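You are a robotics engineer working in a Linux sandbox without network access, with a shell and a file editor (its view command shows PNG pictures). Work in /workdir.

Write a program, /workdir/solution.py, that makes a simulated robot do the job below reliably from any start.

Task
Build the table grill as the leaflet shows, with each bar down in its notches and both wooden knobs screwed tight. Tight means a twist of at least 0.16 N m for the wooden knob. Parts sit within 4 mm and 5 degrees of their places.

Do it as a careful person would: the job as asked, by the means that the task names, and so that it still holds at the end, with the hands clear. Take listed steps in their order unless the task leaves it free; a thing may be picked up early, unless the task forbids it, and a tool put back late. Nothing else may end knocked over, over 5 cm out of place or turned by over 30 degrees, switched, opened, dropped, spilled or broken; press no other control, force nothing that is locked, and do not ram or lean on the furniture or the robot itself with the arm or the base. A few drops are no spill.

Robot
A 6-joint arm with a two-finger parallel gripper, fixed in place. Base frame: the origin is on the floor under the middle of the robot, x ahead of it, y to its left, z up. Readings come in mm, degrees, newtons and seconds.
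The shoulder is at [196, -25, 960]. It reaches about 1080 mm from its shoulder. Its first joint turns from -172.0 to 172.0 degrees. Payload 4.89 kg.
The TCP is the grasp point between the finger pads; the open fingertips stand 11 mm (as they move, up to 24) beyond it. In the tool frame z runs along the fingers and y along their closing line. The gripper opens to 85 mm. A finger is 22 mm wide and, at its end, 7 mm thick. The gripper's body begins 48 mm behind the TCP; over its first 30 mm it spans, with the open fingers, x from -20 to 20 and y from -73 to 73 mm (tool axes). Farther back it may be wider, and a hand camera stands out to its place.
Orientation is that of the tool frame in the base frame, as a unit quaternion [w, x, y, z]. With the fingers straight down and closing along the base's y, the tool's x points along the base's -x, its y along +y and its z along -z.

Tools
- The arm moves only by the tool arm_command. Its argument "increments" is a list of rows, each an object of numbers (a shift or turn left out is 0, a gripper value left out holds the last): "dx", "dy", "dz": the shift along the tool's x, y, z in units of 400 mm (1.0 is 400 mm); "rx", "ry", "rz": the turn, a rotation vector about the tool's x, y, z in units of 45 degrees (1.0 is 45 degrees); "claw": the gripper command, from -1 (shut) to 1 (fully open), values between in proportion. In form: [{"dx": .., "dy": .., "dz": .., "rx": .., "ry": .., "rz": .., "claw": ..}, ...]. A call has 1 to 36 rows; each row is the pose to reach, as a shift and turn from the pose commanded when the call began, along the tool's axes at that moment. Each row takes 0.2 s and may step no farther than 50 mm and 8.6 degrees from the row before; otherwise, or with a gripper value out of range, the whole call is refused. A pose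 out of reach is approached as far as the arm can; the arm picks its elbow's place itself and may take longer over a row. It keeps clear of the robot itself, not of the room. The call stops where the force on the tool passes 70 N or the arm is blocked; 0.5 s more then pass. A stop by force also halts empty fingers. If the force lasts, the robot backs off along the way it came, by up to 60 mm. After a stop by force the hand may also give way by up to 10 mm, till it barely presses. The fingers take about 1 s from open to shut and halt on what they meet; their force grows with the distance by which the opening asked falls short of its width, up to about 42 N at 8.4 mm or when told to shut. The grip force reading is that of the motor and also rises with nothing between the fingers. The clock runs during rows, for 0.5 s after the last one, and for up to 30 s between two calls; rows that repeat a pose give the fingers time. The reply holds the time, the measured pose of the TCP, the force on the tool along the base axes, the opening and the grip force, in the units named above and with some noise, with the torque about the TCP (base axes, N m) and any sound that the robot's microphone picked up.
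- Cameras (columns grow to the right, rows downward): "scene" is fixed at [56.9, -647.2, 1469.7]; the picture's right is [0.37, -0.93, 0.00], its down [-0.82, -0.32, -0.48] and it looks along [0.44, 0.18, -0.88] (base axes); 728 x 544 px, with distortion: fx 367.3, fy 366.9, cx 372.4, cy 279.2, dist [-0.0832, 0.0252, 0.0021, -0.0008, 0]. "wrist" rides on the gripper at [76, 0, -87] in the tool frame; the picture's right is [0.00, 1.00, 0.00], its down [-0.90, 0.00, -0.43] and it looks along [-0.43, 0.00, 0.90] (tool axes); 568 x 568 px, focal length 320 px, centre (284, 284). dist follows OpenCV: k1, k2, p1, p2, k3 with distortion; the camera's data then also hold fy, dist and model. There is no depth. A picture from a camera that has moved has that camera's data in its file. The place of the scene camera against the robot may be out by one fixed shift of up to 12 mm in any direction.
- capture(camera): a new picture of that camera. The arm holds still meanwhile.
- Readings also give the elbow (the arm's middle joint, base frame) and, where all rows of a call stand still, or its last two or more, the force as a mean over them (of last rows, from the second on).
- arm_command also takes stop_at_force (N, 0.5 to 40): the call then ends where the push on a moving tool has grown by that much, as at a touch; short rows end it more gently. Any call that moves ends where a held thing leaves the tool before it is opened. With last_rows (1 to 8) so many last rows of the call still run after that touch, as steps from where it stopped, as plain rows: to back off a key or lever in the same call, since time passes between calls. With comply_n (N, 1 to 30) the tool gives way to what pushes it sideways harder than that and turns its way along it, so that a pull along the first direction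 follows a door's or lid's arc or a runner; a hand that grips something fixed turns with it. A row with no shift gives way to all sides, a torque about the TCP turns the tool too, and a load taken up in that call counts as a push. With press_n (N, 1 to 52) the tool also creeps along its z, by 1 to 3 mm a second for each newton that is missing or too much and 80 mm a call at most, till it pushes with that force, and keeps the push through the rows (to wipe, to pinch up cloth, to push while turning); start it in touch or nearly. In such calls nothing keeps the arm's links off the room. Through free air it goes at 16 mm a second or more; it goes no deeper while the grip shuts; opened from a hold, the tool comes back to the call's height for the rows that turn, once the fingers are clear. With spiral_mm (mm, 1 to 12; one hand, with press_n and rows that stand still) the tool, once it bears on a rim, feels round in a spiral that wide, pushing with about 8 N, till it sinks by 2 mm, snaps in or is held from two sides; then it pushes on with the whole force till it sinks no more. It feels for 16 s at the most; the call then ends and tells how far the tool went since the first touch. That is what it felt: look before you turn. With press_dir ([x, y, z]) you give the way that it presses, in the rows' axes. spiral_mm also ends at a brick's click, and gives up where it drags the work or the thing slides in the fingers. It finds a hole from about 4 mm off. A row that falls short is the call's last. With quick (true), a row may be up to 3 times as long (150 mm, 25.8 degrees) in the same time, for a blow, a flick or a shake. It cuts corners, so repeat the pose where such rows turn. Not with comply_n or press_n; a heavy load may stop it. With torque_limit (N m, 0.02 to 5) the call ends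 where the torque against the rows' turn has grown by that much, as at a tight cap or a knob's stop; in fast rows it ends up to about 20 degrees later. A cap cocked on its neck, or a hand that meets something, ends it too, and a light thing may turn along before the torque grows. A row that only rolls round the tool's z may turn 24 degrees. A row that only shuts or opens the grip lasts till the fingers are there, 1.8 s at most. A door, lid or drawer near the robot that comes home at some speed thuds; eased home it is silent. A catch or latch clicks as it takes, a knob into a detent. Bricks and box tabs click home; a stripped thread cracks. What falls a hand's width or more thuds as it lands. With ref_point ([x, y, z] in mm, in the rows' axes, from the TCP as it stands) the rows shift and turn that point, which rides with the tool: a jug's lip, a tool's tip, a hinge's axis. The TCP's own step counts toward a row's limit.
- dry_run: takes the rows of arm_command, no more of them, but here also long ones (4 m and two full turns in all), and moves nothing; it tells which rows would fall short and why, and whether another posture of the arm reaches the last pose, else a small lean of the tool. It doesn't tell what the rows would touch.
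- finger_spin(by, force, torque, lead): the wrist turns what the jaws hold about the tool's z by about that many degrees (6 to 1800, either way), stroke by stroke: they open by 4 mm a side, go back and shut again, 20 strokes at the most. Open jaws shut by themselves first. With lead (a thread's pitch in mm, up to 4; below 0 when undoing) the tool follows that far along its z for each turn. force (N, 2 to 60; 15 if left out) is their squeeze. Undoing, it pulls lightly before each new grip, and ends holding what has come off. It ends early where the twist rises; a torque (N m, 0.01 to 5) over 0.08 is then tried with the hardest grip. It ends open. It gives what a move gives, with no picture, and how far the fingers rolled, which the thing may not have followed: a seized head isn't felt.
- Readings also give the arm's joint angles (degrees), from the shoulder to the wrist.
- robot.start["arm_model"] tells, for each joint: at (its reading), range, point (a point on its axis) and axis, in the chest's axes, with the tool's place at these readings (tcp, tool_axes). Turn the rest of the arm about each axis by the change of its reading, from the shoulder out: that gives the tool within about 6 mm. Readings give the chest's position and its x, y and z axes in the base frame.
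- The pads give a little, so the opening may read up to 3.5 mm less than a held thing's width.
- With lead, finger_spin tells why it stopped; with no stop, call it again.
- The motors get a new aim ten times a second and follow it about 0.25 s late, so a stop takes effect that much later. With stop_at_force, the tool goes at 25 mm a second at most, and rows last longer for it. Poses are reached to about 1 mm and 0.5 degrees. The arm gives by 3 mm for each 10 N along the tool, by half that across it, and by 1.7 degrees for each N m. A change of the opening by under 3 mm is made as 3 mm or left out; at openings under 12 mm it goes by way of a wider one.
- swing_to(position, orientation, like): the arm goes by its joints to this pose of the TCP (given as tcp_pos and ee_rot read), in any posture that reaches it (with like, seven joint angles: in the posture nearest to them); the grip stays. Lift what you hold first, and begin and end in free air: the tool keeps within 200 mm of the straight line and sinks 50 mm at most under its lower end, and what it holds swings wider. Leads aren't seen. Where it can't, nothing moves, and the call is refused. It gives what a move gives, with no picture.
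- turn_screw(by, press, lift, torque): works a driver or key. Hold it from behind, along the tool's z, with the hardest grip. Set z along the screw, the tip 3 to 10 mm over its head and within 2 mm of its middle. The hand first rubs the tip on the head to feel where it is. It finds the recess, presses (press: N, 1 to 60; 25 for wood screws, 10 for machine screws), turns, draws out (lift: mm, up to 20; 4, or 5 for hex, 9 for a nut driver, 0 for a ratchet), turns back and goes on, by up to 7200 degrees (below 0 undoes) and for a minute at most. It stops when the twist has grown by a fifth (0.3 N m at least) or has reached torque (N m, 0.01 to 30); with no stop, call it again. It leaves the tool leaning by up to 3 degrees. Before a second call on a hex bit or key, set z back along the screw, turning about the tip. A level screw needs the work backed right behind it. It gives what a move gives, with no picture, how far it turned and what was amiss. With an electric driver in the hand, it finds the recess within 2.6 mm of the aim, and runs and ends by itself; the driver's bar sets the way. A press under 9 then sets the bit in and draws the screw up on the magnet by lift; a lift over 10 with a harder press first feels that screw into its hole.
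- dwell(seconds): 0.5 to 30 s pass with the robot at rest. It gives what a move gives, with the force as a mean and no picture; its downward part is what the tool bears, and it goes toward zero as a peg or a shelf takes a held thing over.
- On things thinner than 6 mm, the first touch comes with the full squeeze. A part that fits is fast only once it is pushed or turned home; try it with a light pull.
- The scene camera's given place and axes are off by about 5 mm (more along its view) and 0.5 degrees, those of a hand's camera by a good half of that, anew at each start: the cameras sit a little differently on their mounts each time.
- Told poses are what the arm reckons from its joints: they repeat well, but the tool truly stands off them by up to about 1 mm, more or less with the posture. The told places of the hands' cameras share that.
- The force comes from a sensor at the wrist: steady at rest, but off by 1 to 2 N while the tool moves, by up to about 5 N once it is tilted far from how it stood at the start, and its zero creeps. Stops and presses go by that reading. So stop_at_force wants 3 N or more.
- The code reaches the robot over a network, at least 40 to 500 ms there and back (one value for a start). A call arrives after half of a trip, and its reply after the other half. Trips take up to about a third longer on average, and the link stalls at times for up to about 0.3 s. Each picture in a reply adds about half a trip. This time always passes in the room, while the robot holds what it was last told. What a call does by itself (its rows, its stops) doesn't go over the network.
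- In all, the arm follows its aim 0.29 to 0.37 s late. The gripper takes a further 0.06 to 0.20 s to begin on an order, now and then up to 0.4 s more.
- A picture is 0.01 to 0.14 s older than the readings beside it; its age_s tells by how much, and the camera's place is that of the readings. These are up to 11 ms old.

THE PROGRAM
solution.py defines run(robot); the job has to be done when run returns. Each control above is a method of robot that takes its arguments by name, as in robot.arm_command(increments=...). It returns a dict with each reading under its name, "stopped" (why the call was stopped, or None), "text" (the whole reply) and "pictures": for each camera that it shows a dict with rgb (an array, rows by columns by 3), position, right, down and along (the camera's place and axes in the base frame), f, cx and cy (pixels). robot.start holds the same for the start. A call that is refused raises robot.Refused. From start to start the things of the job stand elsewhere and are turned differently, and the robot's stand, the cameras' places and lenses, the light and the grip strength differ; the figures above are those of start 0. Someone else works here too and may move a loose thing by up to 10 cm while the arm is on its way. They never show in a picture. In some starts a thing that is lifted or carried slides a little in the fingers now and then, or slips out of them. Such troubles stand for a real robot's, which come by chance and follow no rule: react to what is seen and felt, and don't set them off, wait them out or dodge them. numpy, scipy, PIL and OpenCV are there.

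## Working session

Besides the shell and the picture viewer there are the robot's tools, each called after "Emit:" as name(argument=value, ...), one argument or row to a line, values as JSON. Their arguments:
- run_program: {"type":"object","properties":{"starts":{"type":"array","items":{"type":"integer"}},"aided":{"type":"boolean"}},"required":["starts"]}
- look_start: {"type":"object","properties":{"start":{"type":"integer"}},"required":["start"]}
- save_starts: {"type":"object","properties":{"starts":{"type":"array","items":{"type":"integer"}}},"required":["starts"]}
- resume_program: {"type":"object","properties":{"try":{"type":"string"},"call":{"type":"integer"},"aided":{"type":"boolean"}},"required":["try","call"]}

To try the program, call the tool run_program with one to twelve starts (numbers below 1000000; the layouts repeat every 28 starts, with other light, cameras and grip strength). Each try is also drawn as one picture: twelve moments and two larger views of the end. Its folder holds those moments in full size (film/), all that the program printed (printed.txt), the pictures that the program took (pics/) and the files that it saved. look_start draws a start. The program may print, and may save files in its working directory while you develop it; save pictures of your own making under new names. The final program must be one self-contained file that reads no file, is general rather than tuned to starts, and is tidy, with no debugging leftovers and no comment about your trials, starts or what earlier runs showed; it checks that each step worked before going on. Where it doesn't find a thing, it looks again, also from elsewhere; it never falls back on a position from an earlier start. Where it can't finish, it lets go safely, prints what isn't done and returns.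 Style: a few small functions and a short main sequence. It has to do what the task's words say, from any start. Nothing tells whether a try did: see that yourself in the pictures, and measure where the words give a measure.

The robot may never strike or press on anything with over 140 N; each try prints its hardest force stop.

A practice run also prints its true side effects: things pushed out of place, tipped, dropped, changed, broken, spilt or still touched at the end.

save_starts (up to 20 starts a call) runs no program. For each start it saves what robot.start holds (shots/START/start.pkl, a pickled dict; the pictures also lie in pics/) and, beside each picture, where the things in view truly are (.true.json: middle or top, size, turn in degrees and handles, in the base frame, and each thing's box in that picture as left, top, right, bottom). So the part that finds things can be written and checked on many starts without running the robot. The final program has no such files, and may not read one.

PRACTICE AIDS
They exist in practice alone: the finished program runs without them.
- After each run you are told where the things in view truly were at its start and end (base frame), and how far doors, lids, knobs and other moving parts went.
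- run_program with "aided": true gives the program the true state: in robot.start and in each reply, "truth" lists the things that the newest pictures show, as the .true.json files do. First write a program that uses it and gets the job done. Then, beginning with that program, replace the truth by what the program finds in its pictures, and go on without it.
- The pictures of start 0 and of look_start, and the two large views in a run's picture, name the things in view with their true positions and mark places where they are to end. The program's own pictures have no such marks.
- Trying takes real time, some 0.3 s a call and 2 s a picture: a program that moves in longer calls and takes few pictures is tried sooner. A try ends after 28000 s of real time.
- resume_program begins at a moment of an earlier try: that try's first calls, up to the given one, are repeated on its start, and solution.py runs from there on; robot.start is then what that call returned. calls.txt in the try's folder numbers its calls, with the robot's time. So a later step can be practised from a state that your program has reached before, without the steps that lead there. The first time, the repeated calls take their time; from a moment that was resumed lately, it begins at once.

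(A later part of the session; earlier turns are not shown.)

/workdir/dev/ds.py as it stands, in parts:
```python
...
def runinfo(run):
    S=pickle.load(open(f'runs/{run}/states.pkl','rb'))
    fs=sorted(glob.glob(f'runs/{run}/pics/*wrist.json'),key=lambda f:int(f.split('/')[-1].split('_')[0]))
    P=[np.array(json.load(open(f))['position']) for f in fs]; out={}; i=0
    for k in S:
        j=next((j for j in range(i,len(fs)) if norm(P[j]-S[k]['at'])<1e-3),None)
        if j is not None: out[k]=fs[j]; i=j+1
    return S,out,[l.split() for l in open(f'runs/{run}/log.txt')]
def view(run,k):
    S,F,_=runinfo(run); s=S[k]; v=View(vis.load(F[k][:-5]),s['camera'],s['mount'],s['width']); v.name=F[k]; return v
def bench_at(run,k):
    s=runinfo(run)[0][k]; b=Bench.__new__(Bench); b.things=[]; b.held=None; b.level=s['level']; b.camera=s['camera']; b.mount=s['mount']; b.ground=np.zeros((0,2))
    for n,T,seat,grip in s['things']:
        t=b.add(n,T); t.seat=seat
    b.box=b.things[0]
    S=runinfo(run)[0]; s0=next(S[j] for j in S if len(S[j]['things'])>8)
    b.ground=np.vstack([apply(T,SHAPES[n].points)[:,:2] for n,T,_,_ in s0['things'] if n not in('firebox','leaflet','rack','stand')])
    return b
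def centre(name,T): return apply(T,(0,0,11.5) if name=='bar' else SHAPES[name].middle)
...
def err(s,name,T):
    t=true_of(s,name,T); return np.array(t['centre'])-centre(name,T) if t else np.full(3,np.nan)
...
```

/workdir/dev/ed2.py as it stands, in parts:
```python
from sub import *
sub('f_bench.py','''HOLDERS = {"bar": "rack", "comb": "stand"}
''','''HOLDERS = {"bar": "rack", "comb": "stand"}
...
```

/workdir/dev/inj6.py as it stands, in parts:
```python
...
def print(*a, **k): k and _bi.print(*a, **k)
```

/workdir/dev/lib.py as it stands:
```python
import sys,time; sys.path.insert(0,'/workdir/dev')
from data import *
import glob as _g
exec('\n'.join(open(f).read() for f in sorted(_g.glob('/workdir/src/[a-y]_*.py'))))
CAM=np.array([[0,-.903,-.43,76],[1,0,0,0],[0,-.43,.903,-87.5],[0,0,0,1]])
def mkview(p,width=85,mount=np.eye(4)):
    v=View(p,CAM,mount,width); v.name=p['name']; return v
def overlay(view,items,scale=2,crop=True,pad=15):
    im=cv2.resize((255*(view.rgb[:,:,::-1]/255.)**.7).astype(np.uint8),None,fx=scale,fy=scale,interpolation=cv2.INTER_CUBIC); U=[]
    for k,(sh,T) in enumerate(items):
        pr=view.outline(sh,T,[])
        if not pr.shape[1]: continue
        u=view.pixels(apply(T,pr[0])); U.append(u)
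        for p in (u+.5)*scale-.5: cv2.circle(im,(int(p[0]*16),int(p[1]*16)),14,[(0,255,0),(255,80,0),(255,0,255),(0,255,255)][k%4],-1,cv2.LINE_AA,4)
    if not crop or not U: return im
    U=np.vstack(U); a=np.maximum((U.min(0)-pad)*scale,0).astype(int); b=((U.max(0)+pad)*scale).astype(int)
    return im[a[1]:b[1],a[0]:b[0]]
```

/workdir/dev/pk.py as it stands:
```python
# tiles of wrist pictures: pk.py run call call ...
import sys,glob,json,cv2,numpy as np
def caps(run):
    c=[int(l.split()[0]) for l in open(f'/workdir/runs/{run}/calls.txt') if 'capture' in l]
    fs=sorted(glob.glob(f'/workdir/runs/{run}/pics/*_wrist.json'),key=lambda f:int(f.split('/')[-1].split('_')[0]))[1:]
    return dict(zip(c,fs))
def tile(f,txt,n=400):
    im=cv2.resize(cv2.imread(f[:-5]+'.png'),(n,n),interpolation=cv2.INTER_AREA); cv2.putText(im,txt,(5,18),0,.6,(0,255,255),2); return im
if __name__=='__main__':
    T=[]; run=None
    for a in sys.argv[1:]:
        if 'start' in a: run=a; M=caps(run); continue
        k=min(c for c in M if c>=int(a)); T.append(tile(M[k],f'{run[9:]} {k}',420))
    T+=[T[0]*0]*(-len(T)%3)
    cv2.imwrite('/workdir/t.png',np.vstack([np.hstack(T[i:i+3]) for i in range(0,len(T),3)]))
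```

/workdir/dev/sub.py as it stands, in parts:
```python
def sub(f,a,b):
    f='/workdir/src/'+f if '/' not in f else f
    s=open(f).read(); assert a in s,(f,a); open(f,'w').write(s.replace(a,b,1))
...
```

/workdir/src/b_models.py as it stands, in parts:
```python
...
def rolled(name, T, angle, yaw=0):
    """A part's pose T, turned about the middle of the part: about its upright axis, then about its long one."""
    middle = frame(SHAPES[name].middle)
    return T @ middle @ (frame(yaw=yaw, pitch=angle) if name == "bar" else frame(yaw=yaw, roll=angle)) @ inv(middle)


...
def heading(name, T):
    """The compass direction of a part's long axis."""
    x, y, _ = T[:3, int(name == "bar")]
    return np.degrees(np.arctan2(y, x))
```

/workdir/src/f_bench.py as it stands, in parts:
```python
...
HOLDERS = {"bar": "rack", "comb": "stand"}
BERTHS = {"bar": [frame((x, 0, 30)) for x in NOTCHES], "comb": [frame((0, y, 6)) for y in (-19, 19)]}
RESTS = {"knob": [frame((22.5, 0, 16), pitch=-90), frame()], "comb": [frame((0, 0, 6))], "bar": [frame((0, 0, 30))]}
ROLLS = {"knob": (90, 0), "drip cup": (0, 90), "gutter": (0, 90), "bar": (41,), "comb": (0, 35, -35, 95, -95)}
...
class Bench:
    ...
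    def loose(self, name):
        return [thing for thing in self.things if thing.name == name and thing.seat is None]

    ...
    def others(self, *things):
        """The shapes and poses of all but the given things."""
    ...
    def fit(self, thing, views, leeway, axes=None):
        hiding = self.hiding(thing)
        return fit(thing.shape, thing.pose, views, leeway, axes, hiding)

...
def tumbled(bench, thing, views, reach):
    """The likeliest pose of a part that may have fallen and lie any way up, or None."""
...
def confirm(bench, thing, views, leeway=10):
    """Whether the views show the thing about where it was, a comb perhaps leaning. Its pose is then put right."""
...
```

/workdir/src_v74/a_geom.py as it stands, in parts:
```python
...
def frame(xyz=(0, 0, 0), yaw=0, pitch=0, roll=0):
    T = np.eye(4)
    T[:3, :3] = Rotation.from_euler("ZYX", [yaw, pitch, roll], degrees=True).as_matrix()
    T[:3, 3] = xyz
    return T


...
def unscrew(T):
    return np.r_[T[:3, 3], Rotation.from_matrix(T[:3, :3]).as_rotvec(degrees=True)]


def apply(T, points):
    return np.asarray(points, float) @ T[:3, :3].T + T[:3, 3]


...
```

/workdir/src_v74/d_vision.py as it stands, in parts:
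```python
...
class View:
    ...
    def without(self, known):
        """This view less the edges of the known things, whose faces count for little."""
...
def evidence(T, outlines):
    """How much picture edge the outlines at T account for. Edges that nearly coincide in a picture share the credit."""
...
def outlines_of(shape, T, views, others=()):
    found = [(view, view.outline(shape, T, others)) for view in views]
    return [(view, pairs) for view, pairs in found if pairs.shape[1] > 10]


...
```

```bash
cd /workdir && cat dev/off.py; cat dev/o8.py; cat dev/log.py | head -90
```

```text
# offline bench of a clean run: calibration from its first pictures
import sys,json,glob,cv2,numpy as np
sys.path.insert(0,'/workdir/dev')
exec(''.join(open(f).read() for f in sorted(glob.glob('/workdir/src/*.py'))))
from pk import caps
np.set_printoptions(precision=1,suppress=True,linewidth=200)
def pic(f):
    p=json.load(open(f)); p['rgb']=cv2.imread(f[:-5]+'.png')[...,::-1].copy(); return p
class Fake:
    Refused=KeyError
    def __init__(s,run):
        import pickle
        s.M=caps(run); p=pic(f'/workdir/runs/{run}/pics/000_wrist.json'); s.keys=iter(sorted(s.M))
        cam=np.eye(4); cam[:3]=np.transpose([(0,1,0),(-0.9016,0,-0.4326),(-0.4326,0,0.9016),(76,0,-87)])
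        s.p0=p
def offbench(run,start):
    """start: pickled robot.start"""
    class R: pass
    r=R(); r.start=start; b=Bench(r); M=caps(run); keys=iter(sorted(M))
    def look(goal=None,k=None,w=85): return View(pic(M[k or next(keys)]),b.camera,b.mount,w)
    b.look=look; find_firebox(b); b.view=lambda k,w=85: look(k=k,w=w); b.M=M
    return b
def draw(v,things,n=568,col=(0,255,0)):
    im=v.rgb[...,::-1].astype(np.uint8).copy(); im=np.clip(im*1.5,0,255).astype(np.uint8); s=n/568; im=cv2.resize(im,(n,n))
    for sh,T,hid in things:
        for p in v.pixels(apply(T,v.outline(sh,T,hid)[0])): cv2.circle(im,(int(p[0]*s+s/2),int(p[1]*s+s/2)),0,col,-1)
    return im
from off import *
import pickle,time
for run,st,n,kss,box in (('074_start1056',1056,6,[(226,228,230),(255,257,259)],None),):
    b=offbench(run,pickle.load(open(f'../shots/{st}/start.pkl','rb')))
    for nm,s in STEPS[:n]: b.add(nm,b.box.pose@s).seat=s
    B=pickle.load(open('o1.pkl','rb'))[0]@frame((0,3,0),-1.1); b.rise=lambda:0
    for ks in kss:
        for d,yaw in (((0,-4,0),1),((30,20,0),-8),((-70,60,0),15),((95,-20,0),-20)):
            V=iter([b.view(k,3 if k<240 else 85) for k in ks]); b.look_at=lambda *a:next(V); b.box.pose=B@frame(d,yaw); t=time.process_time()
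            r=see_firebox(b,[b.view(223,3)]); print(ks,d,r,b.box.source is None,unscrew(inv(B)@b.box.pose),round(time.process_time()-t))

# ---- dev logging
from types import SimpleNamespace
import time as _time, pickle as _pickle, json as _json
np.set_printoptions(precision=1,suppress=True,linewidth=200)
_f=open('log.txt','w',buffering=1); _S=SimpleNamespace(n=0,t=0,truth=[],depth=0,bench=None,pic=0,w=85,states={},fits=[])
_NAMES={'grill firebox':'firebox','wooden knob':'knob','fat gutter':'gutter','notched comb':'comb','grill bar':'bar'}
def _log(*a): print(f'{_S.n:3d} {_S.t:4.0f}',*a,file=_f)
_g=open('brief.txt','w',buffering=1)
def _b(x): _g.write(x+' '); _g.flush()
def _v(v): return ','.join('%.0f'%x for x in np.round(v)+0.)
def _nm(sh): return next((k for k,v in SHAPES.items() if v is sh),'?')
def _mid(name,T): return apply(T,(0,0,11.5) if name=='bar' else SHAPES[name].middle)
def _truth(name,T):
    c=_mid(name,T); L=[t for t in _S.truth if _NAMES.get(t['name'],t['name'])==name]
    return min(L,key=lambda t:norm(c-t['centre'])) if L else None
def _true(name,T):
    t=_truth(name,T); return f"true{np.array(t['centre'])-_mid(name,T)} tilt{t['tilt']}" if t else ''
class _R:
    def __init__(s,r): s.r=r; s.start=r.start; s.Refused=r.Refused
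    def __getattr__(s,k):
        fn=getattr(s.r,k)
        def call(**a):
            r=fn(**a); _S.n+=1; _S.t=r.get('time',_S.t)
            if k=='capture':
                _S.truth=r.get('truth',[]); B=_S.bench
                if B: _S.states[_S.n]=dict(offset=B.arm.offset,width=B.arm.reply['opening'],box=None if B.box is None else B.box.pose,things=[(t.name,t.pose.copy(),t.seat,t.grip if t is B.held else None) for t in B.things],mount=B.mount,camera=B.camera,level=B.level,truth=_S.truth,at=r['pictures']['wrist']['position']); _pickle.dump(_S.states,open('states.pkl','wb'))
            else:
                extra={x:v for x,v in a.items() if x not in('increments','press_dir','force','lead')}
                odd=[l for l in r['text'].split('\n') if any(w in l for w in('sound','reach','heard'))]
                if extra or r['stopped'] or odd or (k=='arm_command' and len(a['increments'])==2 and abs(r['opening']-_S.w)>1): _log('   ',k[:6],*(f'{x[:6]}={v}' for x,v in extra.items()),np.array(r['tcp_pos']),'F',np.array(r['wrist_force']),'Mz',r['moment'][2],'w',r['opening'],(r['stopped'] or '')[11:40],*[o[:200] for o in odd],*[x[-22:] for x in r['text'].split('\n') if 'first touch' in x])
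                if 'spiral_mm' in a: _b('SP'+''.join(x.split(':')[1].replace(' ','') for x in r['text'].split('\n') if 'first touch' in x))
                if 'torque_limit' in a: _b(f"Mz{r['moment'][2]}")
                if odd: _b(f'[{_S.n} '+odd[0][:60]+']')
                if r['stopped'] and (not extra or 'left the' in r['stopped']): _b(f'[{_S.n} '+r['stopped'][8:45]+' '+_v(r['tcp_pos'])+']')
            _S.w=r.get('opening',_S.w)
            return r
        return call
_fit=fit
def fit(shape,T,views,leeway,axes=None,others=()):
    P,e=_fit(shape,T,views,leeway,axes,others)
    if not _S.depth:
        A=frame(apply(T,shape.middle)) if axes is None else axes; d=unscrew(inv(A)@P@inv(T)@A)
        _log('  fit',_nm(shape),len(views),leeway[0],f'{e:.2f}',d,'hand' if axes is not None else '',_true(_nm(shape),P)); _S.fits.append((e,d))
    return P,e
def _wrap(name,quiet=False,show=None,before=None):
    fn=globals()[name]
    def w(*a,**k):
        if before: before(*a)
        if not show: _log(name,*[x if isinstance(x,str) else getattr(x,'name','') for x in a[1:]])
        _S.depth+=quiet; t=_time.process_time()
        try: r=fn(*a,**k)
        except Mishap as m:
            if not getattr(m,'told',0): m.told=1; _b(f'!!{_S.n} {m}'); _log('!! MISHAP',name,m)
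            raise
        finally: _S.depth-=quiet
        if show and not _S.depth: _log(name,show(r,*a),f'cpu{_time.process_time()-t:.0f}')
        return r
    globals()[name]=w
_lean=lambda T:'%.0f'%np.degrees(np.arccos(-T[2,2]*.99999))
_tag=lambda x:(lambda *a:_b(x))
_wrap('find',True,lambda r,b,n,*a:n+' '+' '.join(_true(n,T) for T in r))
_wrap('find_firebox',True,lambda r,b:_true('firebox',b.box.pose)+f' level {b.level:.1f}')
_wrap('tumbled',True,lambda r,b,t,v,*a:(lambda x:_b("TUM"+x[4:]) or x)('none' if r is None else ",".join(_true(t.name,r).split()).replace("[,","[").replace(",]","]")+'/%.0f'%np.degrees(np.arccos(r[2,2]*.9999))))
_wrap('sight',False,lambda r,b,t:(r or _b('unseen'),f'{t.name} {r} '+_true(t.name,t.pose))[1])
_wrap('survey',True,lambda r,b,*a:(missing(b) and _b(str(missing(b))) or '')+' '.join(t.name[:4]+str(t.pose[:2,3].round().astype(int)) for t in b.things),_tag('SURVEY'))
_wrap('detour',False,lambda r,b,t,s,g:f'{t.name} starts {len(s)} goals {len(g)} found {bool(r)}',_tag('DETOUR'))
_wrap('hop',False,lambda r,*a:_b('HOP'*r) or str(r)); _wrap('haul',before=_tag('HAUL')); _wrap('seek',before=_tag('SEEK')); _wrap('find_holder',True,lambda r,b,n,v:str(b.loose(HOLDERS[n])[0].pose[:2,3]))
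_wrap('take',before=lambda b,t,g,T:(g.cost>=40 and _b(f'COST{g.cost:.0f}')) or _log(f'  grasp {[*GRASPS[t.name],*MAKESHIFT.get(t.name,())].index(g)} w{g.width} lean {_lean(T)} slant {np.degrees(np.arcsin(T[2,1])):.0f} q6 {joints(T,180)[5]:.0f}'))
_wrap('build_in',before=lambda b,n,s:_b(f'\n{_S.n} {n.split()[-1]}:'))
_wrap('set_down',before=_tag('SETDOWN'))
for _n in ('put','tighten','inspect'): _wrap(_n)
_th=take_hold
def take_hold(b,n,g,T):
    if n.name=='firebox': _b('DRAG')
    return _th(b,n,g,T)
_in=inspect
def inspect(b,t):
    _S.fits=[]
    try: _in(b,t)
    finally:
        F=_S.fits
        if F and F[0][0]<.55: _b(f'B{F[0][0]*100:.0f}')
        for (a,_),(c,d) in zip(F[1::2],F[2::2]):
            if a<.48 or c>a+.04: _b(f'V{a*100:.0f}/{c*100:.0f}({_v(d)})')
_sg=see_grip
def see_grip(bench,view):
    th=bench.held; N=view.tcp@inv(th.grasp.pose); t=_truth(th.name,N)
    if t:
        d=(np.array(t['centre'])-_mid(th.name,N))@view.tcp[:3,:3]; dt=t['tilt']-np.degrees(np.arccos(N[2,2]*.99999)); _log('  in hand true',d,round(dt))
```

```bash
cd /workdir && export OMP_NUM_THREADS=1 OPENBLAS_NUM_THREADS=1 && for s in 1055 1056; do grep -n -B6 -A1 "tumbled none" runs/082_start$s/log.txt | cut -c1-170 | head -30; done; cat dev/tum2.py | head -40
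```

```text
100-106  262   let go at z 48.7
101-108  266 hop True cpu1
102-108  266 build_in bar 
103-115  279   fit bar 3 12 0.73 [ 0.1  0.2  0.  -0.   0.   0. ] hand true[-0.2 -2.1 -0.7] tilt0
104-115  279   fit bar 3 12 0.73 [ 0.1  0.2  0.  -0.   0.   0. ] hand true[-0.3 -2.1 -0.7] tilt0
105-115  279   fit rack 3 12 0.43 [ 0. -0. -0. -0. -0.  0.] hand 
106:115  279 tumbled none cpu11
107-115  279 sight bar False true[-1.6 17.9 -7.5] tilt138 cpu12
--
364-315  886     arm_co [ 821.6 -294.6  813.8] F [-0.2  0.1  2.1] Mz -0.01 w 20.7 
365-317  890   let go at z 48.9
366-319  892 hop True cpu1
367-319  892 build_in bar 
368-326  907   fit bar 3 12 0.73 [ 0.   0.5  0.  -0.   0.   0.2] hand true[-0.1 -2.3  0.4] tilt138
369-326  907   fit rack 3 12 0.48 [-0.3 -0.2  0.  -0.  -0.   0.3] hand 
370:326  907 tumbled none cpu9
371-326  907 sight bar False true[-2.3 16.3 -7.6] tilt138 cpu9
196-164  402   let go at z 48.6
197-166  405 hop True cpu1
198-166  405 build_in bar 
199-173  418   fit bar 3 12 0.75 [-0.   0.3 -0.  -0.  -0.   0.1] hand true[ 0.5 -1.  -0.6] tilt0
200-173  418   fit bar 3 12 0.73 [ 0.1  0.2 -0.   0.  -0.   0. ] hand true[-0.3 -0.3 -0.6] tilt0
201-173  418   fit rack 3 12 0.44 [-0.1 -0.1 -0.   0.  -0.  -0. ] hand 
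202:173  418 tumbled none cpu9
203-173  418 sight bar False true[  2.5 -20.7  -7.5] tilt138 cpu10
from tum import *
from multiprocessing import Pool; import collections
C=[c for c in cases('0[4-7]*')]
C=[c for i,c in enumerate(C) if c[1] in('bar',) or i%9==0]
R=Pool(2).map(job,C,1); pickle.dump(R,open(sys.argv[1],'wb'))
print(collections.Counter(r[0] for r in R),'cpu mean %.0f max %.0f'%(np.mean([r[2] for r in R]),max(r[2] for r in R)))
```

```bash
cd /workdir && export OMP_NUM_THREADS=1 OPENBLAS_NUM_THREADS=1 && cat dev/tum.py; cat > dev/br3.py <<'E'
from ds import *
from multiprocessing import Pool
def job(a):
    run,k=a; S=runinfo(run)[0]; ks=[j for j in sorted(S) if j<=k][-3:]; b=bench_at(run,k); V=[view(run,j) for j in ks]
    tr=[t for t in S[k]['truth'] if t['name']=='grill bar' and t['tilt']>20]
    out=[]
    for t in b.loose('bar'):
        if not confirm(b,t,V):
            T=tumbled(b,t,V,330); out.append('none' if T is None else f"{np.degrees(np.arccos(T[2,2]*.9999)):.0f} {err(S[k],'bar',T)}")
            known=[(o,P) for o,P in b.others(t) if norm((P-t.pose)[:2,3])<450]; W=[v.without(known) for v in V]
            for x in tr:
                for s in (1,-1):
                    P=rolled('bar',t.pose,s*x['tilt']); P=frame(np.array(x['centre'])-centre('bar',P))@P
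                    hid=[(o,Q) for o,Q in known if norm((Q-P)[:2,3])<200]
                    P,e=fit(t.shape,P,W,(3,3,3,5,2,1),frame(apply(P,t.shape.middle),heading('bar',P)),hid)
                    out.append(f"[{s} e{e:.2f} ev{evidence(P,outlines_of(t.shape,P,W,hid)):.0f} {unscrew(inv(b.loose('rack')[0].pose)@frame(apply(P,t.shape.middle)))[:3]}]")
    return run,k,out
if __name__=='__main__':
    for r in Pool(2).map(job,[('082_start1055',115),('082_start1055',326),('082_start1056',173),('082_start1056',117),('082_start1051',117),('082_start1049',172)]): print(*r)
E
python dev/br3.py
```

```text
# offline test of tumbled on logged calls. usage: tum.py runglob [filter]
from ds import *
import os
def cases(pattern):
    out=[]
    for d in sorted(glob.glob(f'runs/{pattern}')):
        if not os.path.exists(d+'/states.pkl'): continue
        run=d[5:]; S,F,L=runinfo(run); name=None; seen=set()
        for i,l in enumerate(L):
            if l[2]=='build_in': name=' '.join(l[3:])
            if l[2]=='seek': seek=int(l[0])
            if l[2]=='tumbled':
                k=int(l[0]); ks=[c for c in S if c<=k]; prev=[m[2] for m in L[:i] if m[2] in('seek','sight','tumbled','build_in')]
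                gap=k-max([int(m[0]) for m in L[:i] if m[2] in('seek','sight','tumbled','build_in')])
                n=9 if gap>14 else 3
                if ks[-1]!=k or any(c not in F for c in ks[-n:]): continue
                out.append((run,name,tuple(ks[-n:])))
    return out
def load(c):
    run,name,ks=c; S=runinfo(run)[0]; b=bench_at(run,ks[-1]); V=[view(run,k) for k in ks]
    aim=apply(V[0].pose,(0,0,300)); t=min(b.loose(name),key=lambda t:norm((t.pose[:3,3]-aim)[:2]))
    truth=[x for k in ks for x in S[k]['truth'] if NAMES.get(x['name'],x['name'])==name]
    others=[centre(name,o.pose) for o in b.things if o.name==name and o is not t]
    truth=[x for x in truth if all(norm(o-x['centre'])>9 for o in others)]
    return b,t,V,(truth[-1] if truth else None)
def job(c):
    b,t,V,tr=load(c); t0=time.process_time(); T=tumbled(b,t,V,330 if len(V)==3 else 700); dt=time.process_time()-t0
    tag=f"{c[0][4:]} {c[1].split()[-1]} {c[2][-1]} n{len(V)} "
    if tr is None: return ('none' if T is None else 'FALSE'),tag,dt
    tag+=f"tilt{tr['tilt']} off{norm((np.array(tr['centre'])-centre(t.name,t.pose))[:2]):.0f} "
    if T is None: return 'MISS',tag,dt
    e=norm(np.array(tr['centre'])-centre(t.name,T)); a=abs(np.degrees(np.arccos(T[2,2]*.99999))-tr['tilt'])
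    return ('ok' if e<4.5 and a<(6 if t.name not in ROUND else 15) else 'near' if e<40 else 'WRONG'),tag+f'e{e:.0f} a{a:.0f}',dt
if __name__=='__main__':
    from multiprocessing import Pool; import collections
    C=[c for p in sys.argv[1].split(',') for c in cases(p)]
    if len(sys.argv)>2: C=[c for c in C if (lambda b,t,V,tr,n:eval(sys.argv[2]))(*load(c),len(c[2]))]
    R=Pool(2).map(job,C,1)
    for k,tag,dt in R:
        if k not in('ok','none'): print(k,tag)
    print(collections.Counter(r[0] for r in R),'cpu mean %.0f max %.0f'%(np.mean([r[2] for r in R]),max(r[2] for r in R)))
082_start1055 115 ['139 [-0.3 -1.9 -0.2]', '[1 e0.09 ev-180 [92.9  0.1 50. ]]', '[-1 e0.57 ev175 [97.9  0.2 50.7]]']
082_start1055 326 ['137 [-0.6 -2.3  0.3]', '[1 e0.09 ev-103 [-26.   -1.   48.1]]', '[-1 e0.21 ev-77 [-24.6  -0.2  52.3]]', '[1 e0.66 ev223 [-54.4   1.1  50.3]]', '[-1 e0.16 ev-139 [-59.2   0.9  50.4]]']
082_start1056 173 ['none', '[1 e0.01 ev-140 [53.6  0.4 50. ]]', '[-1 e0.07 ev-122 [58.3  0.3 49.4]]', '[1 e0.58 ev175 [-98.4   0.2  50.4]]', '[-1 e0.32 ev-24 [-99.2   0.2  56.9]]']
082_start1056 117 ['139 [ 0.3 -0.8 -0. ]', '[1 e0.65 ev221 [54.   0.8 50.5]]', '[-1 e0.22 ev-99 [55.6  1.  53.3]]']
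082_start1051 117 ['137 [-0.5 -0.7 -0.8]', '[1 e0.69 ev243 [54.7  0.8 51.3]]', '[-1 e0.30 ev-27 [51.9  1.3 55.1]]']
082_start1049 172 ['136 [-0.  -1.1 -0.7]', '[1 e0.68 ev251 [16.3  0.5 51. ]]', '[-1 e0.22 ev-95 [18.   0.7 52.2]]']
```

```bash
cd /workdir && export OMP_NUM_THREADS=1 OPENBLAS_NUM_THREADS=1 && (time python dev/tum.py '07[5-9]*,08*' "t.name=='bar'") 2>&1 | tail -25; cd dev; python - <<'E'
from sub import *
sub('f_bench.py','''BERTHS = {"bar": [frame((x, 0, 30)) for x in NOTCHES], "comb": [frame((0, y, 6)) for y in (-19, 19)]}
''','''BERTHS = {"bar": [rolled("bar", frame((x, 0, 30 + abs(angle) / 23)), angle)
                  for x in NOTCHES for angle in (0, 88, -88, 138, -138)],
          "comb": [frame((0, y, 6)) for y in (-19, 19)]}
''')
E
cd ..; (time python dev/tum.py '07[5-9]*,08*' "t.name=='bar'") 2>&1 | tail -25
```

```text
Still running in the background as job /tmp/bash_jobs.1000/05681220fda2 (pid 22742).
```

```bash
cat /tmp/bash_jobs.1000/05681220fda2/stdout
```

```text
WRONG start1051 bar 281 n3 tilt0 off128 e114 a1
MISS start1051 bar 198 n3 tilt87 off11 
MISS start1051 bar 204 n3 tilt87 off158 
MISS start1051 bar 234 n3 tilt88 off48 
MISS start1051 bar 253 n3 tilt88 off48 
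MISS start1051 bar 283 n3 tilt88 off48 
WRONG start1051 bar 309 n3 tilt138 off104 e104 a52
WRONG start1051 bar 329 n3 tilt138 off112 e113 a137
near start1051 bar 352 n3 tilt138 off58 e14 a0
MISS start1055 bar 115 n3 tilt138 off17 
MISS start1055 bar 132 n3 tilt138 off18 
near start1055 bar 346 n9 tilt138 off38 e38 a1
MISS start1056 bar 194 n3 tilt138 off21 
Counter({'ok': 100, 'MISS': 8, 'WRONG': 3, 'near': 2}) cpu mean 16 max 28

real	15m21.278s
user	29m9.133s
sys	0m54.431s
```

```bash
tail -n +19 /tmp/bash_jobs.1000/05681220fda2/stdout
```

```text
WRONG start1051 bar 281 n3 tilt0 off128 e114 a1
WRONG start1051 bar 228 n3 tilt138 off1 e69 a52
WRONG start1051 bar 309 n3 tilt138 off104 e104 a52
WRONG start1051 bar 329 n3 tilt138 off112 e113 a137
near start1055 bar 346 n9 tilt138 off38 e38 a1
Counter({'ok': 108, 'WRONG': 4, 'near': 1}) cpu mean 20 max 39

real	19m59.320s
user	37m49.149s
sys	1m9.866s
```

```bash
cd /workdir && cat src/*.py > solution.py && python dev/lint.py && cp -r src src_v83 && cp solution.py solution_v83.py && python -c "import solution"
```

```text
(no output)
```

Emit:
run_program(
  starts=[1058,1059,1060,1061,1062,1063,1064,1065,1066,1067],
)

```text
start 1058: the program ran to its end; ended at 1327 s after 415 calls; force stops 0; side effects: none; picture: runs/083_start1058/film.png
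truly, at the start (base frame, mm): grill firebox middle [854.0, 248.0, 793.0], turned -99.0 degrees; ash pan middle [649.0, 634.0, 759.0], turned 98.0 degrees; coal grate middle [910.0, 633.0, 760.0], turned 165.0 degrees; notched comb middle [604.0, 239.0, 781.0], turned -102.0 degrees; notched comb middle [641.0, 231.0, 781.0], turned -102.0 degrees; grill bar middle [806.0, 8.0, 791.0], turned -85.0 degrees; grill bar middle [809.0, -29.0, 791.0], turned -85.0 degrees; grill bar middle [813.0, -67.0, 791.0], turned -85.0 degrees; grill bar middle [816.0, -105.0, 791.0], turned -85.0 degrees; grill bar middle [819.0, -143.0, 791.0], turned -85.0 degrees; grill bar middle [822.0, -181.0, 791.0], turned -85.0 degrees; drip cup middle [659.0, 29.0, 765.0], turned -18.0 degrees; fat gutter middle [591.0, -94.0, 759.0], turned -92.0 degrees; wooden knob middle [645.0, -49.0, 772.0], turned -88.0 degrees; wooden knob middle [873.0, -308.0, 766.0], turned 8.0 degrees
truly, at the end (base frame, mm): grill firebox middle [854.0, 239.0, 793.0], turned -81.0 degrees; ash pan middle [878.0, 243.0, 791.0], turned -81.0 degrees; coal grate middle [879.0, 243.0, 813.0], turned 99.0 degrees; notched comb middle [928.0, 252.0, 839.0], turned 99.0 degrees; notched comb middle [829.0, 235.0, 834.0], turned 99.0 degrees; grill bar middle [862.0, 337.0, 853.0], turned -81.0 degrees; grill bar middle [869.0, 300.0, 853.0], turned -81.0 degrees; grill bar middle [874.0, 262.0, 853.0], turned -81.0 degrees; grill bar middle [881.0, 224.0, 853.0], turned -81.0 degrees; grill bar middle [887.0, 187.0, 853.0], turned -81.0 degrees; grill bar middle [894.0, 150.0, 853.0], turned -81.0 degrees; drip cup middle [783.0, 227.0, 793.0], turned -2.0 degrees; fat gutter middle [783.0, 227.0, 827.0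], turned -81.0 degrees; wooden knob middle [904.0, 87.0, 839.0], turned -67.0 degrees; wooden knob middle [853.0, 399.0, 839.0], turned -60.0 degrees; comb stand middle [622.0, 235.0, 758.0], turned -102.0 degrees
Setback: the ash pan has moved
The grill is built.

start 1059: the program ran to its end; ended at 1467 s after 453 calls; force stops 0; side effects: none; picture: runs/083_start1059/film.png
truly, at the start (base frame, mm): grill firebox middle [891.0, 160.0, 793.0], turned -86.0 degrees; ash pan middle [710.0, 498.0, 759.0], turned -88.0 degrees; coal grate middle [926.0, 523.0, 760.0], turned -21.0 degrees; notched comb middle [646.0, 178.0, 781.0], turned -84.0 degrees; notched comb middle [684.0, 183.0, 781.0], turned -84.0 degrees; grill bar middle [878.0, -105.0, 791.0], turned -89.0 degrees; grill bar middle [878.0, -143.0, 791.0], turned -89.0 degrees; grill bar middle [878.0, -181.0, 791.0], turned -89.0 degrees; grill bar middle [879.0, -219.0, 791.0], turned -89.0 degrees; grill bar middle [879.0, -257.0, 791.0], turned -89.0 degrees; grill bar middle [879.0, -295.0, 791.0], turned -89.0 degrees; drip cup middle [687.0, -290.0, 765.0], turned 167.0 degrees; fat gutter middle [749.0, -294.0, 759.0], turned -89.0 degrees; wooden knob middle [662.0, -130.0, 766.0], turned 119.0 degrees; wooden knob middle [716.0, -53.0, 766.0], turned -176.0 degrees
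truly, at the end (base frame, mm): grill firebox middle [883.0, 154.0, 793.0], turned -81.0 degrees; ash pan middle [907.0, 158.0, 791.0], turned 99.0 degrees; coal grate middle [908.0, 158.0, 813.0], turned -81.0 degrees; notched comb middle [957.0, 166.0, 839.0], turned -81.0 degrees; notched comb middle [859.0, 151.0, 834.0], turned -81.0 degrees; grill bar middle [893.0, 252.0, 853.0], turned -81.0 degrees; grill bar middle [899.0, 214.0, 853.0], turned -81.0 degrees; grill bar middle [904.0, 177.0, 853.0], turned -81.0 degrees; grill bar middle [910.0, 139.0, 853.0], turned -81.0 degrees; grill bar middle [915.0, 102.0, 853.0], turned -81.0 degrees; grill bar middle [922.0, 64.0, 853.0], turned -81.0 degrees; drip cup middle [812.0, 143.0, 793.0], turned -150.0 degrees; fat gutter middle [812.0, 143.0, 827.0], turned 99.0 degrees; wooden knob middle [932.0, 2.0, 839.0], turned 160.0 degrees; wooden knob middle [883.0, 314.0, 839.0], turned 151.0 degrees; comb stand middle [665.0, 181.0, 758.0], turned -84.0 degrees
Setback: the hand was stopped, or lost its load, as it rose
Setback: the ash pan has moved
Setback: the bar didn't go into its seat
The grill is built.

start 1060: the program ran to its end; ended at 1272 s after 417 calls; force stops 0; side effects: none; picture: runs/083_start1060/film.png
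truly, at the start (base frame, mm): grill firebox middle [895.0, 152.0, 793.0], turned -93.0 degrees; ash pan middle [753.0, 531.0, 759.0], turned -115.0 degrees; coal grate middle [988.0, 511.0, 760.0], turned -110.0 degrees; notched comb middle [712.0, 252.0, 781.0], turned -95.0 degrees; notched comb middle [750.0, 248.0, 781.0], turned -95.0 degrees; grill bar middle [900.0, -92.0, 791.0], turned -80.0 degrees; grill bar middle [907.0, -130.0, 791.0], turned -80.0 degrees; grill bar middle [913.0, -167.0, 791.0], turned -80.0 degrees; grill bar middle [920.0, -205.0, 791.0], turned -80.0 degrees; grill bar middle [927.0, -242.0, 791.0], turned -80.0 degrees; grill bar middle [934.0, -279.0, 791.0], turned -80.0 degrees; drip cup middle [762.0, -78.0, 765.0], turned -98.0 degrees; fat gutter middle [693.0, -106.0, 759.0], turned -88.0 degrees; wooden knob middle [754.0, -268.0, 766.0], turned 25.0 degrees; wooden knob middle [737.0, -331.0, 766.0], turned 84.0 degrees; comb stand middle [731.0, 250.0, 758.0], turned -95.0 degrees
truly, at the end (base frame, mm): grill firebox middle [885.0, 145.0, 793.0], turned -84.0 degrees; ash pan middle [909.0, 148.0, 791.0], turned -85.0 degrees; coal grate middle [909.0, 148.0, 813.0], turned -85.0 degrees; notched comb middle [960.0, 152.0, 839.0], turned 96.0 degrees; notched comb middle [860.0, 143.0, 834.0], turned 96.0 degrees; grill bar middle [899.0, 242.0, 853.0], turned -84.0 degrees; grill bar middle [903.0, 204.0, 853.0], turned -84.0 degrees; grill bar middle [907.0, 166.0, 853.0], turned -84.0 degrees; grill bar middle [911.0, 128.0, 853.0], turned -84.0 degrees; grill bar middle [915.0, 91.0, 853.0], turned -84.0 degrees; grill bar middle [918.0, 53.0, 853.0], turned 96.0 degrees; drip cup middle [813.0, 138.0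, 793.0], turned -71.0 degrees; fat gutter middle [813.0, 138.0, 827.0], turned -84.0 degrees; wooden knob middle [894.0, 305.0, 839.0], turned -78.0 degrees; wooden knob middle [925.0, -10.0, 839.0], turned 154.0 degrees; comb stand middle [731.0, 250.0, 758.0], turned -95.0 degrees
The grill is built.

start 1061: the program ran to its end; ended at 1183 s after 379 calls; force stops 0; side effects: none; picture: runs/083_start1061/film.png
truly, at the start (base frame, mm): grill firebox middle [762.0, 212.0, 793.0], turned -87.0 degrees; ash pan middle [627.0, 527.0, 759.0], turned 111.0 degrees; coal grate middle [822.0, 542.0, 760.0], turned -94.0 degrees; notched comb middle [539.0, 245.0, 781.0], turned -80.0 degrees; notched comb middle [577.0, 251.0, 781.0], turned -80.0 degrees; grill bar middle [854.0, -61.0, 791.0], turned -96.0 degrees; grill bar middle [850.0, -99.0, 791.0], turned -96.0 degrees; grill bar middle [846.0, -137.0, 791.0], turned -96.0 degrees; grill bar middle [843.0, -175.0, 791.0], turned -96.0 degrees; grill bar middle [839.0, -212.0, 791.0], turned -96.0 degrees; grill bar middle [835.0, -250.0, 791.0], turned -96.0 degrees; drip cup middle [611.0, 35.0, 765.0], turned 175.0 degrees; fat gutter middle [598.0, -124.0, 759.0], turned -108.0 degrees; wooden knob middle [662.0, -292.0, 766.0], turned 21.0 degrees; wooden knob middle [551.0, 45.0, 766.0], turned 66.0 degrees; comb stand middle [558.0, 248.0, 758.0], turned -80.0 degrees
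truly, at the end (base frame, mm): grill firebox middle [762.0, 212.0, 793.0], turned -87.0 degrees; ash pan middle [787.0, 214.0, 791.0], turned 93.0 degrees; coal grate middle [786.0, 214.0, 813.0], turned -87.0 degrees; notched comb middle [837.0, 215.0, 839.0], turned -87.0 degrees; notched comb middle [738.0, 210.0, 834.0], turned -87.0 degrees; grill bar middle [783.0, 308.0, 853.0], turned -87.0 degrees; grill bar middle [784.0, 270.0, 853.0], turned -87.0 degrees; grill bar middle [785.0, 232.0, 853.0], turned -87.0 degrees; grill bar middle [787.0, 194.0, 853.0], turned -87.0 degrees; grill bar middle [790.0, 156.0, 853.0], turned -87.0 degrees; grill bar middle [791.0, 118.0, 853.0], turned -87.0 degrees; drip cup middle [690.0, 209.0, 793.0], turned -166.0 degrees; fat gutter middle [690.0, 208.0, 827.0], turned 93.0 degrees; wooden knob middle [795.0, 56.0, 839.0], turned 55.0 degrees; wooden knob middle [779.0, 371.0, 839.0], turned -66.0 degrees; comb stand middle [558.0, 248.0, 758.0], turned -80.0 degrees
The grill is built.

start 1062: the program ran to its end; ended at 1304 s after 433 calls; force stops 0; side effects: none; picture: runs/083_start1062/film.png
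truly, at the start (base frame, mm): grill firebox middle [912.0, 175.0, 793.0], turned 91.0 degrees; ash pan middle [676.0, 412.0, 759.0], turned 76.0 degrees; coal grate middle [913.0, 549.0, 760.0], turned 145.0 degrees; notched comb middle [653.0, 115.0, 781.0], turned -74.0 degrees; notched comb middle [689.0, 125.0, 781.0], turned -74.0 degrees; grill bar middle [839.0, -100.0, 791.0], turned -79.0 degrees; grill bar middle [847.0, -138.0, 791.0], turned -79.0 degrees; grill bar middle [854.0, -175.0, 791.0], turned -79.0 degrees; grill bar middle [861.0, -212.0, 791.0], turned -79.0 degrees; grill bar middle [868.0, -250.0, 791.0], turned -79.0 degrees; grill bar middle [875.0, -287.0, 791.0], turned -79.0 degrees; drip cup middle [696.0, -140.0, 765.0], turned 106.0 degrees; fat gutter middle [615.0, -208.0, 759.0], turned -90.0 degrees; wooden knob middle [769.0, 18.0, 766.0], turned -81.0 degrees; wooden knob middle [691.0, -261.0, 766.0], turned 21.0 degrees
truly, at the end (base frame, mm): grill firebox middle [888.0, 175.0, 793.0], turned 81.0 degrees; ash pan middle [864.0, 180.0, 791.0], turned 80.0 degrees; coal grate middle [864.0, 180.0, 813.0], turned 81.0 degrees; notched comb middle [815.0, 187.0, 839.0], turned 81.0 degrees; notched comb middle [913.0, 171.0, 834.0], turned 81.0 degrees; grill bar middle [849.0, 85.0, 853.0], turned -99.0 degrees; grill bar middle [855.0, 122.0, 853.0], turned -99.0 degrees; grill bar middle [861.0, 160.0, 853.0], turned -99.0 degrees; grill bar middle [868.0, 197.0, 853.0], turned -99.0 degrees; grill bar middle [874.0, 235.0, 853.0], turned -99.0 degrees; grill bar middle [880.0, 272.0, 853.0], turned -99.0 degrees; fat gutter middle [959.0, 164.0, 827.0], turned 81.0 degrees; wooden knob middle [838.0, 23.0,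 839.0], turned -59.0 degrees; wooden knob middle [889.0, 335.0, 839.0], turned -84.0 degrees; comb stand middle [671.0, 120.0, 758.0], turned -74.0 degrees; leaflet middle [1160.0, 186.0, 883.0], turned -91.0 degrees
The grill is built.

start 1063: the program ran to its end; ended at 1247 s after 415 calls; force stops 0; side effects: none; picture: runs/083_start1063/film.png
truly, at the start (base frame, mm): grill firebox middle [805.0, 154.0, 793.0], turned -105.0 degrees; ash pan middle [644.0, 502.0, 759.0], turned -111.0 degrees; coal grate middle [872.0, 532.0, 760.0], turned -90.0 degrees; notched comb middle [593.0, 92.0, 781.0], turned -95.0 degrees; notched comb middle [631.0, 89.0, 781.0], turned -95.0 degrees; grill bar middle [803.0, -113.0, 791.0], turned -87.0 degrees; grill bar middle [805.0, -151.0, 791.0], turned -87.0 degrees; grill bar middle [807.0, -189.0, 791.0], turned -87.0 degrees; grill bar middle [809.0, -227.0, 791.0], turned -87.0 degrees; grill bar middle [811.0, -264.0, 791.0], turned -87.0 degrees; grill bar middle [813.0, -302.0, 791.0], turned -87.0 degrees; drip cup middle [667.0, -333.0, 765.0], turned 38.0 degrees; fat gutter middle [585.0, -216.0, 759.0], turned -87.0 degrees; wooden knob middle [820.0, -372.0, 766.0], turned -168.0 degrees; wooden knob middle [667.0, -215.0, 766.0], turned 74.0 degrees; comb stand middle [612.0, 90.0, 758.0], turned -95.0 degrees
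truly, at the end (base frame, mm): grill firebox middle [805.0, 154.0, 793.0], turned -105.0 degrees; ash pan middle [829.0, 148.0, 791.0], turned -105.0 degrees; coal grate middle [829.0, 148.0, 813.0], turned -105.0 degrees; notched comb middle [877.0, 135.0, 839.0], turned -105.0 degrees; notched comb middle [781.0, 161.0, 834.0], turned -104.0 degrees; grill bar middle [853.0, 240.0, 853.0], turned -105.0 degrees; grill bar middle [843.0, 204.0, 853.0], turned -105.0 degrees; grill bar middle [833.0, 167.0, 853.0], turned -105.0 degrees; grill bar middle [824.0, 130.0, 853.0], turned -105.0 degrees; grill bar middle [814.0, 93.0, 853.0], turned -105.0 degrees; grill bar middle [805.0, 56.0, 853.0], turned -105.0 degrees; drip cup middle [735.0, 172.0, 793.0], turned 49.0 degrees; fat gutter middle [735.0, 172.0, 827.0], turned 76.0 degrees; wooden knob middle [789.0, -5.0, 839.0], turned -152.0 degrees; wooden knob middle [869.0, 301.0, 839.0], turned -160.0 degrees; comb stand middle [612.0, 90.0, 758.0], turned -95.0 degrees
The grill is built.

start 1064: the program ran to its end; ended at 1147 s after 385 calls; force stops 0; side effects: grill knob0 on the floor; picture: runs/083_start1064/film.png
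truly, at the start (base frame, mm): grill firebox middle [802.0, -349.0, 793.0], turned -122.0 degrees; ash pan middle [959.0, -25.0, 759.0], turned -107.0 degrees; coal grate middle [1116.0, -149.0, 760.0], turned 52.0 degrees; notched comb middle [638.0, -214.0, 781.0], turned -142.0 degrees; notched comb middle [662.0, -244.0, 781.0], turned -142.0 degrees; grill bar middle [654.0, -610.0, 791.0], turned -135.0 degrees; grill bar middle [627.0, -637.0, 791.0], turned -135.0 degrees; grill bar middle [601.0, -664.0, 791.0], turned -135.0 degrees; grill bar middle [574.0, -691.0, 791.0], turned -135.0 degrees; grill bar middle [547.0, -718.0, 791.0], turned -135.0 degrees; grill bar middle [520.0, -745.0, 791.0], turned -135.0 degrees; drip cup middle [506.0, -425.0, 765.0], turned -46.0 degrees; fat gutter middle [399.0, -425.0, 759.0], turned -139.0 degrees; wooden knob middle [501.0, -311.0, 766.0], turned 128.0 degrees; wooden knob middle [417.0, -604.0, 766.0], turned -41.0 degrees; comb stand middle [650.0, -229.0, 758.0], turned -142.0 degrees
truly, at the end (base frame, mm): grill firebox middle [802.0, -349.0, 793.0], turned -122.0 degrees; ash pan middle [959.0, -25.0, 759.0], turned -107.0 degrees; coal grate middle [1116.0, -149.0, 760.0], turned 52.0 degrees; notched comb middle [638.0, -214.0, 781.0], turned -142.0 degrees; notched comb middle [662.0, -244.0, 781.0], turned -142.0 degrees; grill bar middle [654.0, -610.0, 791.0], turned -135.0 degrees; grill bar middle [627.0, -637.0, 791.0], turned -135.0 degrees; grill bar middle [601.0, -664.0, 791.0], turned -135.0 degrees; grill bar middle [574.0, -691.0, 791.0], turned -135.0 degrees; grill bar middle [547.0, -718.0, 791.0], turned -135.0 degrees; grill bar middle [520.0, -745.0, 791.0], turned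 -135.0 degrees; drip cup middle [506.0, -425.0, 765.0], turned -46.0 degrees; fat gutter middle [399.0, -425.0, 759.0], turned -139.0 degrees; wooden knob middle [699.0, 281.0, 16.0], turned -163.0 degrees; wooden knob middle [906.0, -227.0, 839.0], turned -100.0 degrees; comb stand middle [650.0, -229.0, 758.0], turned -142.0 degrees
Setback: no knob could be found and grasped
Setback: no knob could be found and grasped
Setback: no knob could be found and grasped
Setback: no knob could be found and grasped
Setback: no knob could be found and grasped
Setback: no knob could be found and grasped
Setback: no knob could be found and grasped
Not built in: knob, ash pan, coal grate, drip cup, gutter, comb, comb, bar, bar, bar, bar, bar, bar

start 1065: the program ran to its end; ended at 1252 s after 411 calls; force stops 0; side effects: none; picture: runs/083_start1065/film.png
truly, at the start (base frame, mm): grill firebox middle [877.0, 42.0, 793.0], turned 84.0 degrees; ash pan middle [736.0, 490.0, 759.0], turned 63.0 degrees; coal grate middle [1000.0, 471.0, 760.0], turned -143.0 degrees; notched comb middle [652.0, 114.0, 781.0], turned -88.0 degrees; notched comb middle [690.0, 115.0, 781.0], turned -88.0 degrees; grill bar middle [880.0, -195.0, 791.0], turned -93.0 degrees; grill bar middle [878.0, -233.0, 791.0], turned -93.0 degrees; grill bar middle [876.0, -271.0, 791.0], turned -93.0 degrees; grill bar middle [874.0, -309.0, 791.0], turned -93.0 degrees; grill bar middle [872.0, -347.0, 791.0], turned -93.0 degrees; grill bar middle [870.0, -385.0, 791.0], turned -93.0 degrees; drip cup middle [741.0, -229.0, 765.0], turned -104.0 degrees; fat gutter middle [659.0, -217.0, 759.0], turned 88.0 degrees; wooden knob middle [796.0, -458.0, 766.0], turned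 -7.0 degrees; wooden knob middle [713.0, -394.0, 766.0], turned -172.0 degrees
truly, at the end (base frame, mm): grill firebox middle [876.0, 42.0, 793.0], turned 84.0 degrees; ash pan middle [853.0, 44.0, 791.0], turned 84.0 degrees; coal grate middle [853.0, 44.0, 813.0], turned -96.0 degrees; notched comb middle [802.0, 49.0, 839.0], turned -96.0 degrees; notched comb middle [902.0, 39.0, 834.0], turned -96.0 degrees; grill bar middle [844.0, -51.0, 853.0], turned -96.0 degrees; grill bar middle [847.0, -13.0, 853.0], turned -96.0 degrees; grill bar middle [851.0, 25.0, 853.0], turned -96.0 degrees; grill bar middle [855.0, 63.0, 853.0], turned -96.0 degrees; grill bar middle [859.0, 101.0, 853.0], turned -96.0 degrees; grill bar middle [863.0, 138.0, 853.0], turned -96.0 degrees; fat gutter middle [949.0, 34.0, 827.0], turned 84.0 degrees; wooden knob middle [868.0, 201.0, 839.0], turned -75.0 degrees; wooden knob middle [836.0, -113.0, 839.0], turned -135.0 degrees; comb stand middle [671.0, 114.0, 758.0], turned -88.0 degrees; leaflet middle [1134.0, 102.0, 883.0], turned -97.0 degrees
Setback: the jaws missed the coal grate
The grill is built.

start 1066: the program ran to its end; ended at 1514 s after 376 calls; force stops 0; side effects: none; picture: runs/083_start1066/film.png
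truly, at the start (base frame, mm): grill firebox middle [880.0, 50.0, 793.0], turned -90.0 degrees; ash pan middle [772.0, 366.0, 759.0], turned 90.0 degrees; coal grate middle [995.0, 420.0, 760.0], turned -14.0 degrees; notched comb middle [685.0, 45.0, 781.0], turned -94.0 degrees; notched comb middle [723.0, 43.0, 781.0], turned -94.0 degrees; grill bar middle [931.0, -174.0, 791.0], turned -94.0 degrees; grill bar middle [928.0, -212.0, 791.0], turned -94.0 degrees; grill bar middle [926.0, -250.0, 791.0], turned -94.0 degrees; grill bar middle [924.0, -288.0, 791.0], turned -94.0 degrees; grill bar middle [921.0, -326.0, 791.0], turned -94.0 degrees; grill bar middle [919.0, -363.0, 791.0], turned -94.0 degrees; drip cup middle [762.0, -178.0, 765.0], turned 147.0 degrees; fat gutter middle [669.0, -231.0, 759.0], turned -87.0 degrees; wooden knob middle [780.0, -328.0, 766.0], turned 27.0 degrees; wooden knob middle [804.0, -458.0, 766.0], turned -60.0 degrees; comb stand middle [704.0, 44.0, 758.0], turned -94.0 degrees
truly, at the end (base frame, mm): grill firebox middle [876.0, 62.0, 793.0], turned -90.0 degrees; ash pan middle [901.0, 61.0, 791.0], turned 90.0 degrees; coal grate middle [901.0, 56.0, 830.0], turned 90.0 degrees; notched comb middle [685.0, 45.0, 781.0], turned -94.0 degrees; notched comb middle [723.0, 43.0, 781.0], turned -94.0 degrees; grill bar middle [931.0, -174.0, 791.0], turned -94.0 degrees; grill bar middle [928.0, -212.0, 791.0], turned -94.0 degrees; grill bar middle [926.0, -250.0, 791.0], turned -94.0 degrees; grill bar middle [924.0, -288.0, 791.0], turned -94.0 degrees; grill bar middle [921.0, -326.0, 791.0], turned -94.0 degrees; grill bar middle [919.0, -363.0, 791.0], turned -94.0 degrees; drip cup middle [762.0, -178.0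, 765.0], turned 147.0 degrees; fat gutter middle [669.0, -231.0, 759.0], turned -87.0 degrees; wooden knob middle [900.0, 220.0, 839.0], turned 135.0 degrees; wooden knob middle [900.0, -96.0, 839.0], turned -102.0 degrees; comb stand middle [704.0, 44.0, 758.0], turned -94.0 degrees
Setback: the ash pan has moved
Setback: the hand was stopped, or lost its load, as it rose
Setback: the coal grate didn't go into its seat
Setback: the coal grate didn't go into its seat
Setback: the hand met something above the coal grate
Setback: the coal grate didn't go into its seat
Setback: the hand met something above the coal grate
Setback: the coal grate didn't go into its seat
Setback: the coal grate didn't go into its seat
Not built in: coal grate, drip cup, gutter, comb, comb, bar, bar, bar, bar, bar, bar

start 1067: the program ran to its end; ended at 1534 s after 479 calls; force stops 0; side effects: none; picture: runs/083_start1067/film.png
truly, at the start (base frame, mm): grill firebox middle [859.0, 145.0, 793.0], turned -85.0 degrees; ash pan middle [721.0, 452.0, 759.0], turned -89.0 degrees; coal grate middle [902.0, 506.0, 760.0], turned -91.0 degrees; notched comb middle [621.0, 182.0, 781.0], turned -89.0 degrees; notched comb middle [659.0, 183.0, 781.0], turned -89.0 degrees; grill bar middle [856.0, -82.0, 791.0], turned -89.0 degrees; grill bar middle [857.0, -120.0, 791.0], turned -89.0 degrees; grill bar middle [858.0, -158.0, 791.0], turned -89.0 degrees; grill bar middle [859.0, -196.0, 791.0], turned -89.0 degrees; grill bar middle [860.0, -234.0, 791.0], turned -89.0 degrees; grill bar middle [861.0, -272.0, 791.0], turned -89.0 degrees; drip cup middle [812.0, -364.0, 765.0], turned 44.0 degrees; fat gutter middle [639.0, -153.0, 759.0], turned -96.0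 degrees; wooden knob middle [727.0, -326.0, 766.0], turned -14.0 degrees; wooden knob middle [708.0, -98.0, 766.0], turned 115.0 degrees; comb stand middle [640.0, 182.0, 758.0], turned -89.0 degrees
truly, at the end (base frame, mm): grill firebox middle [862.0, 146.0, 793.0], turned -88.0 degrees; ash pan middle [887.0, 148.0, 791.0], turned -88.0 degrees; coal grate middle [888.0, 147.0, 813.0], turned -88.0 degrees; notched comb middle [937.0, 149.0, 839.0], turned 92.0 degrees; notched comb middle [837.0, 146.0, 834.0], turned 92.0 degrees; grill bar middle [883.0, 242.0, 853.0], turned 92.0 degrees; grill bar middle [884.0, 204.0, 853.0], turned -88.0 degrees; grill bar middle [886.0, 166.0, 853.0], turned -88.0 degrees; grill bar middle [887.0, 128.0, 853.0], turned -88.0 degrees; grill bar middle [888.0, 90.0, 853.0], turned -88.0 degrees; grill bar middle [889.0, 52.0, 853.0], turned -88.0 degrees; drip cup middle [790.0, 144.0, 793.0], turned 80.0 degrees; fat gutter middle [790.0, 144.0, 827.0], turned -88.0 degrees; wooden knob middle [892.0, -11.0, 839.0], turned -96.0 degrees; wooden knob middle [882.0, 305.0, 839.0], turned -77.0 degrees; comb stand middle [640.0, 182.0, 758.0], turned -89.0 degrees
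Setback: the hand was stopped, or lost its load, as it rose
Setback: the comb didn't go into its seat
The grill is built.
```

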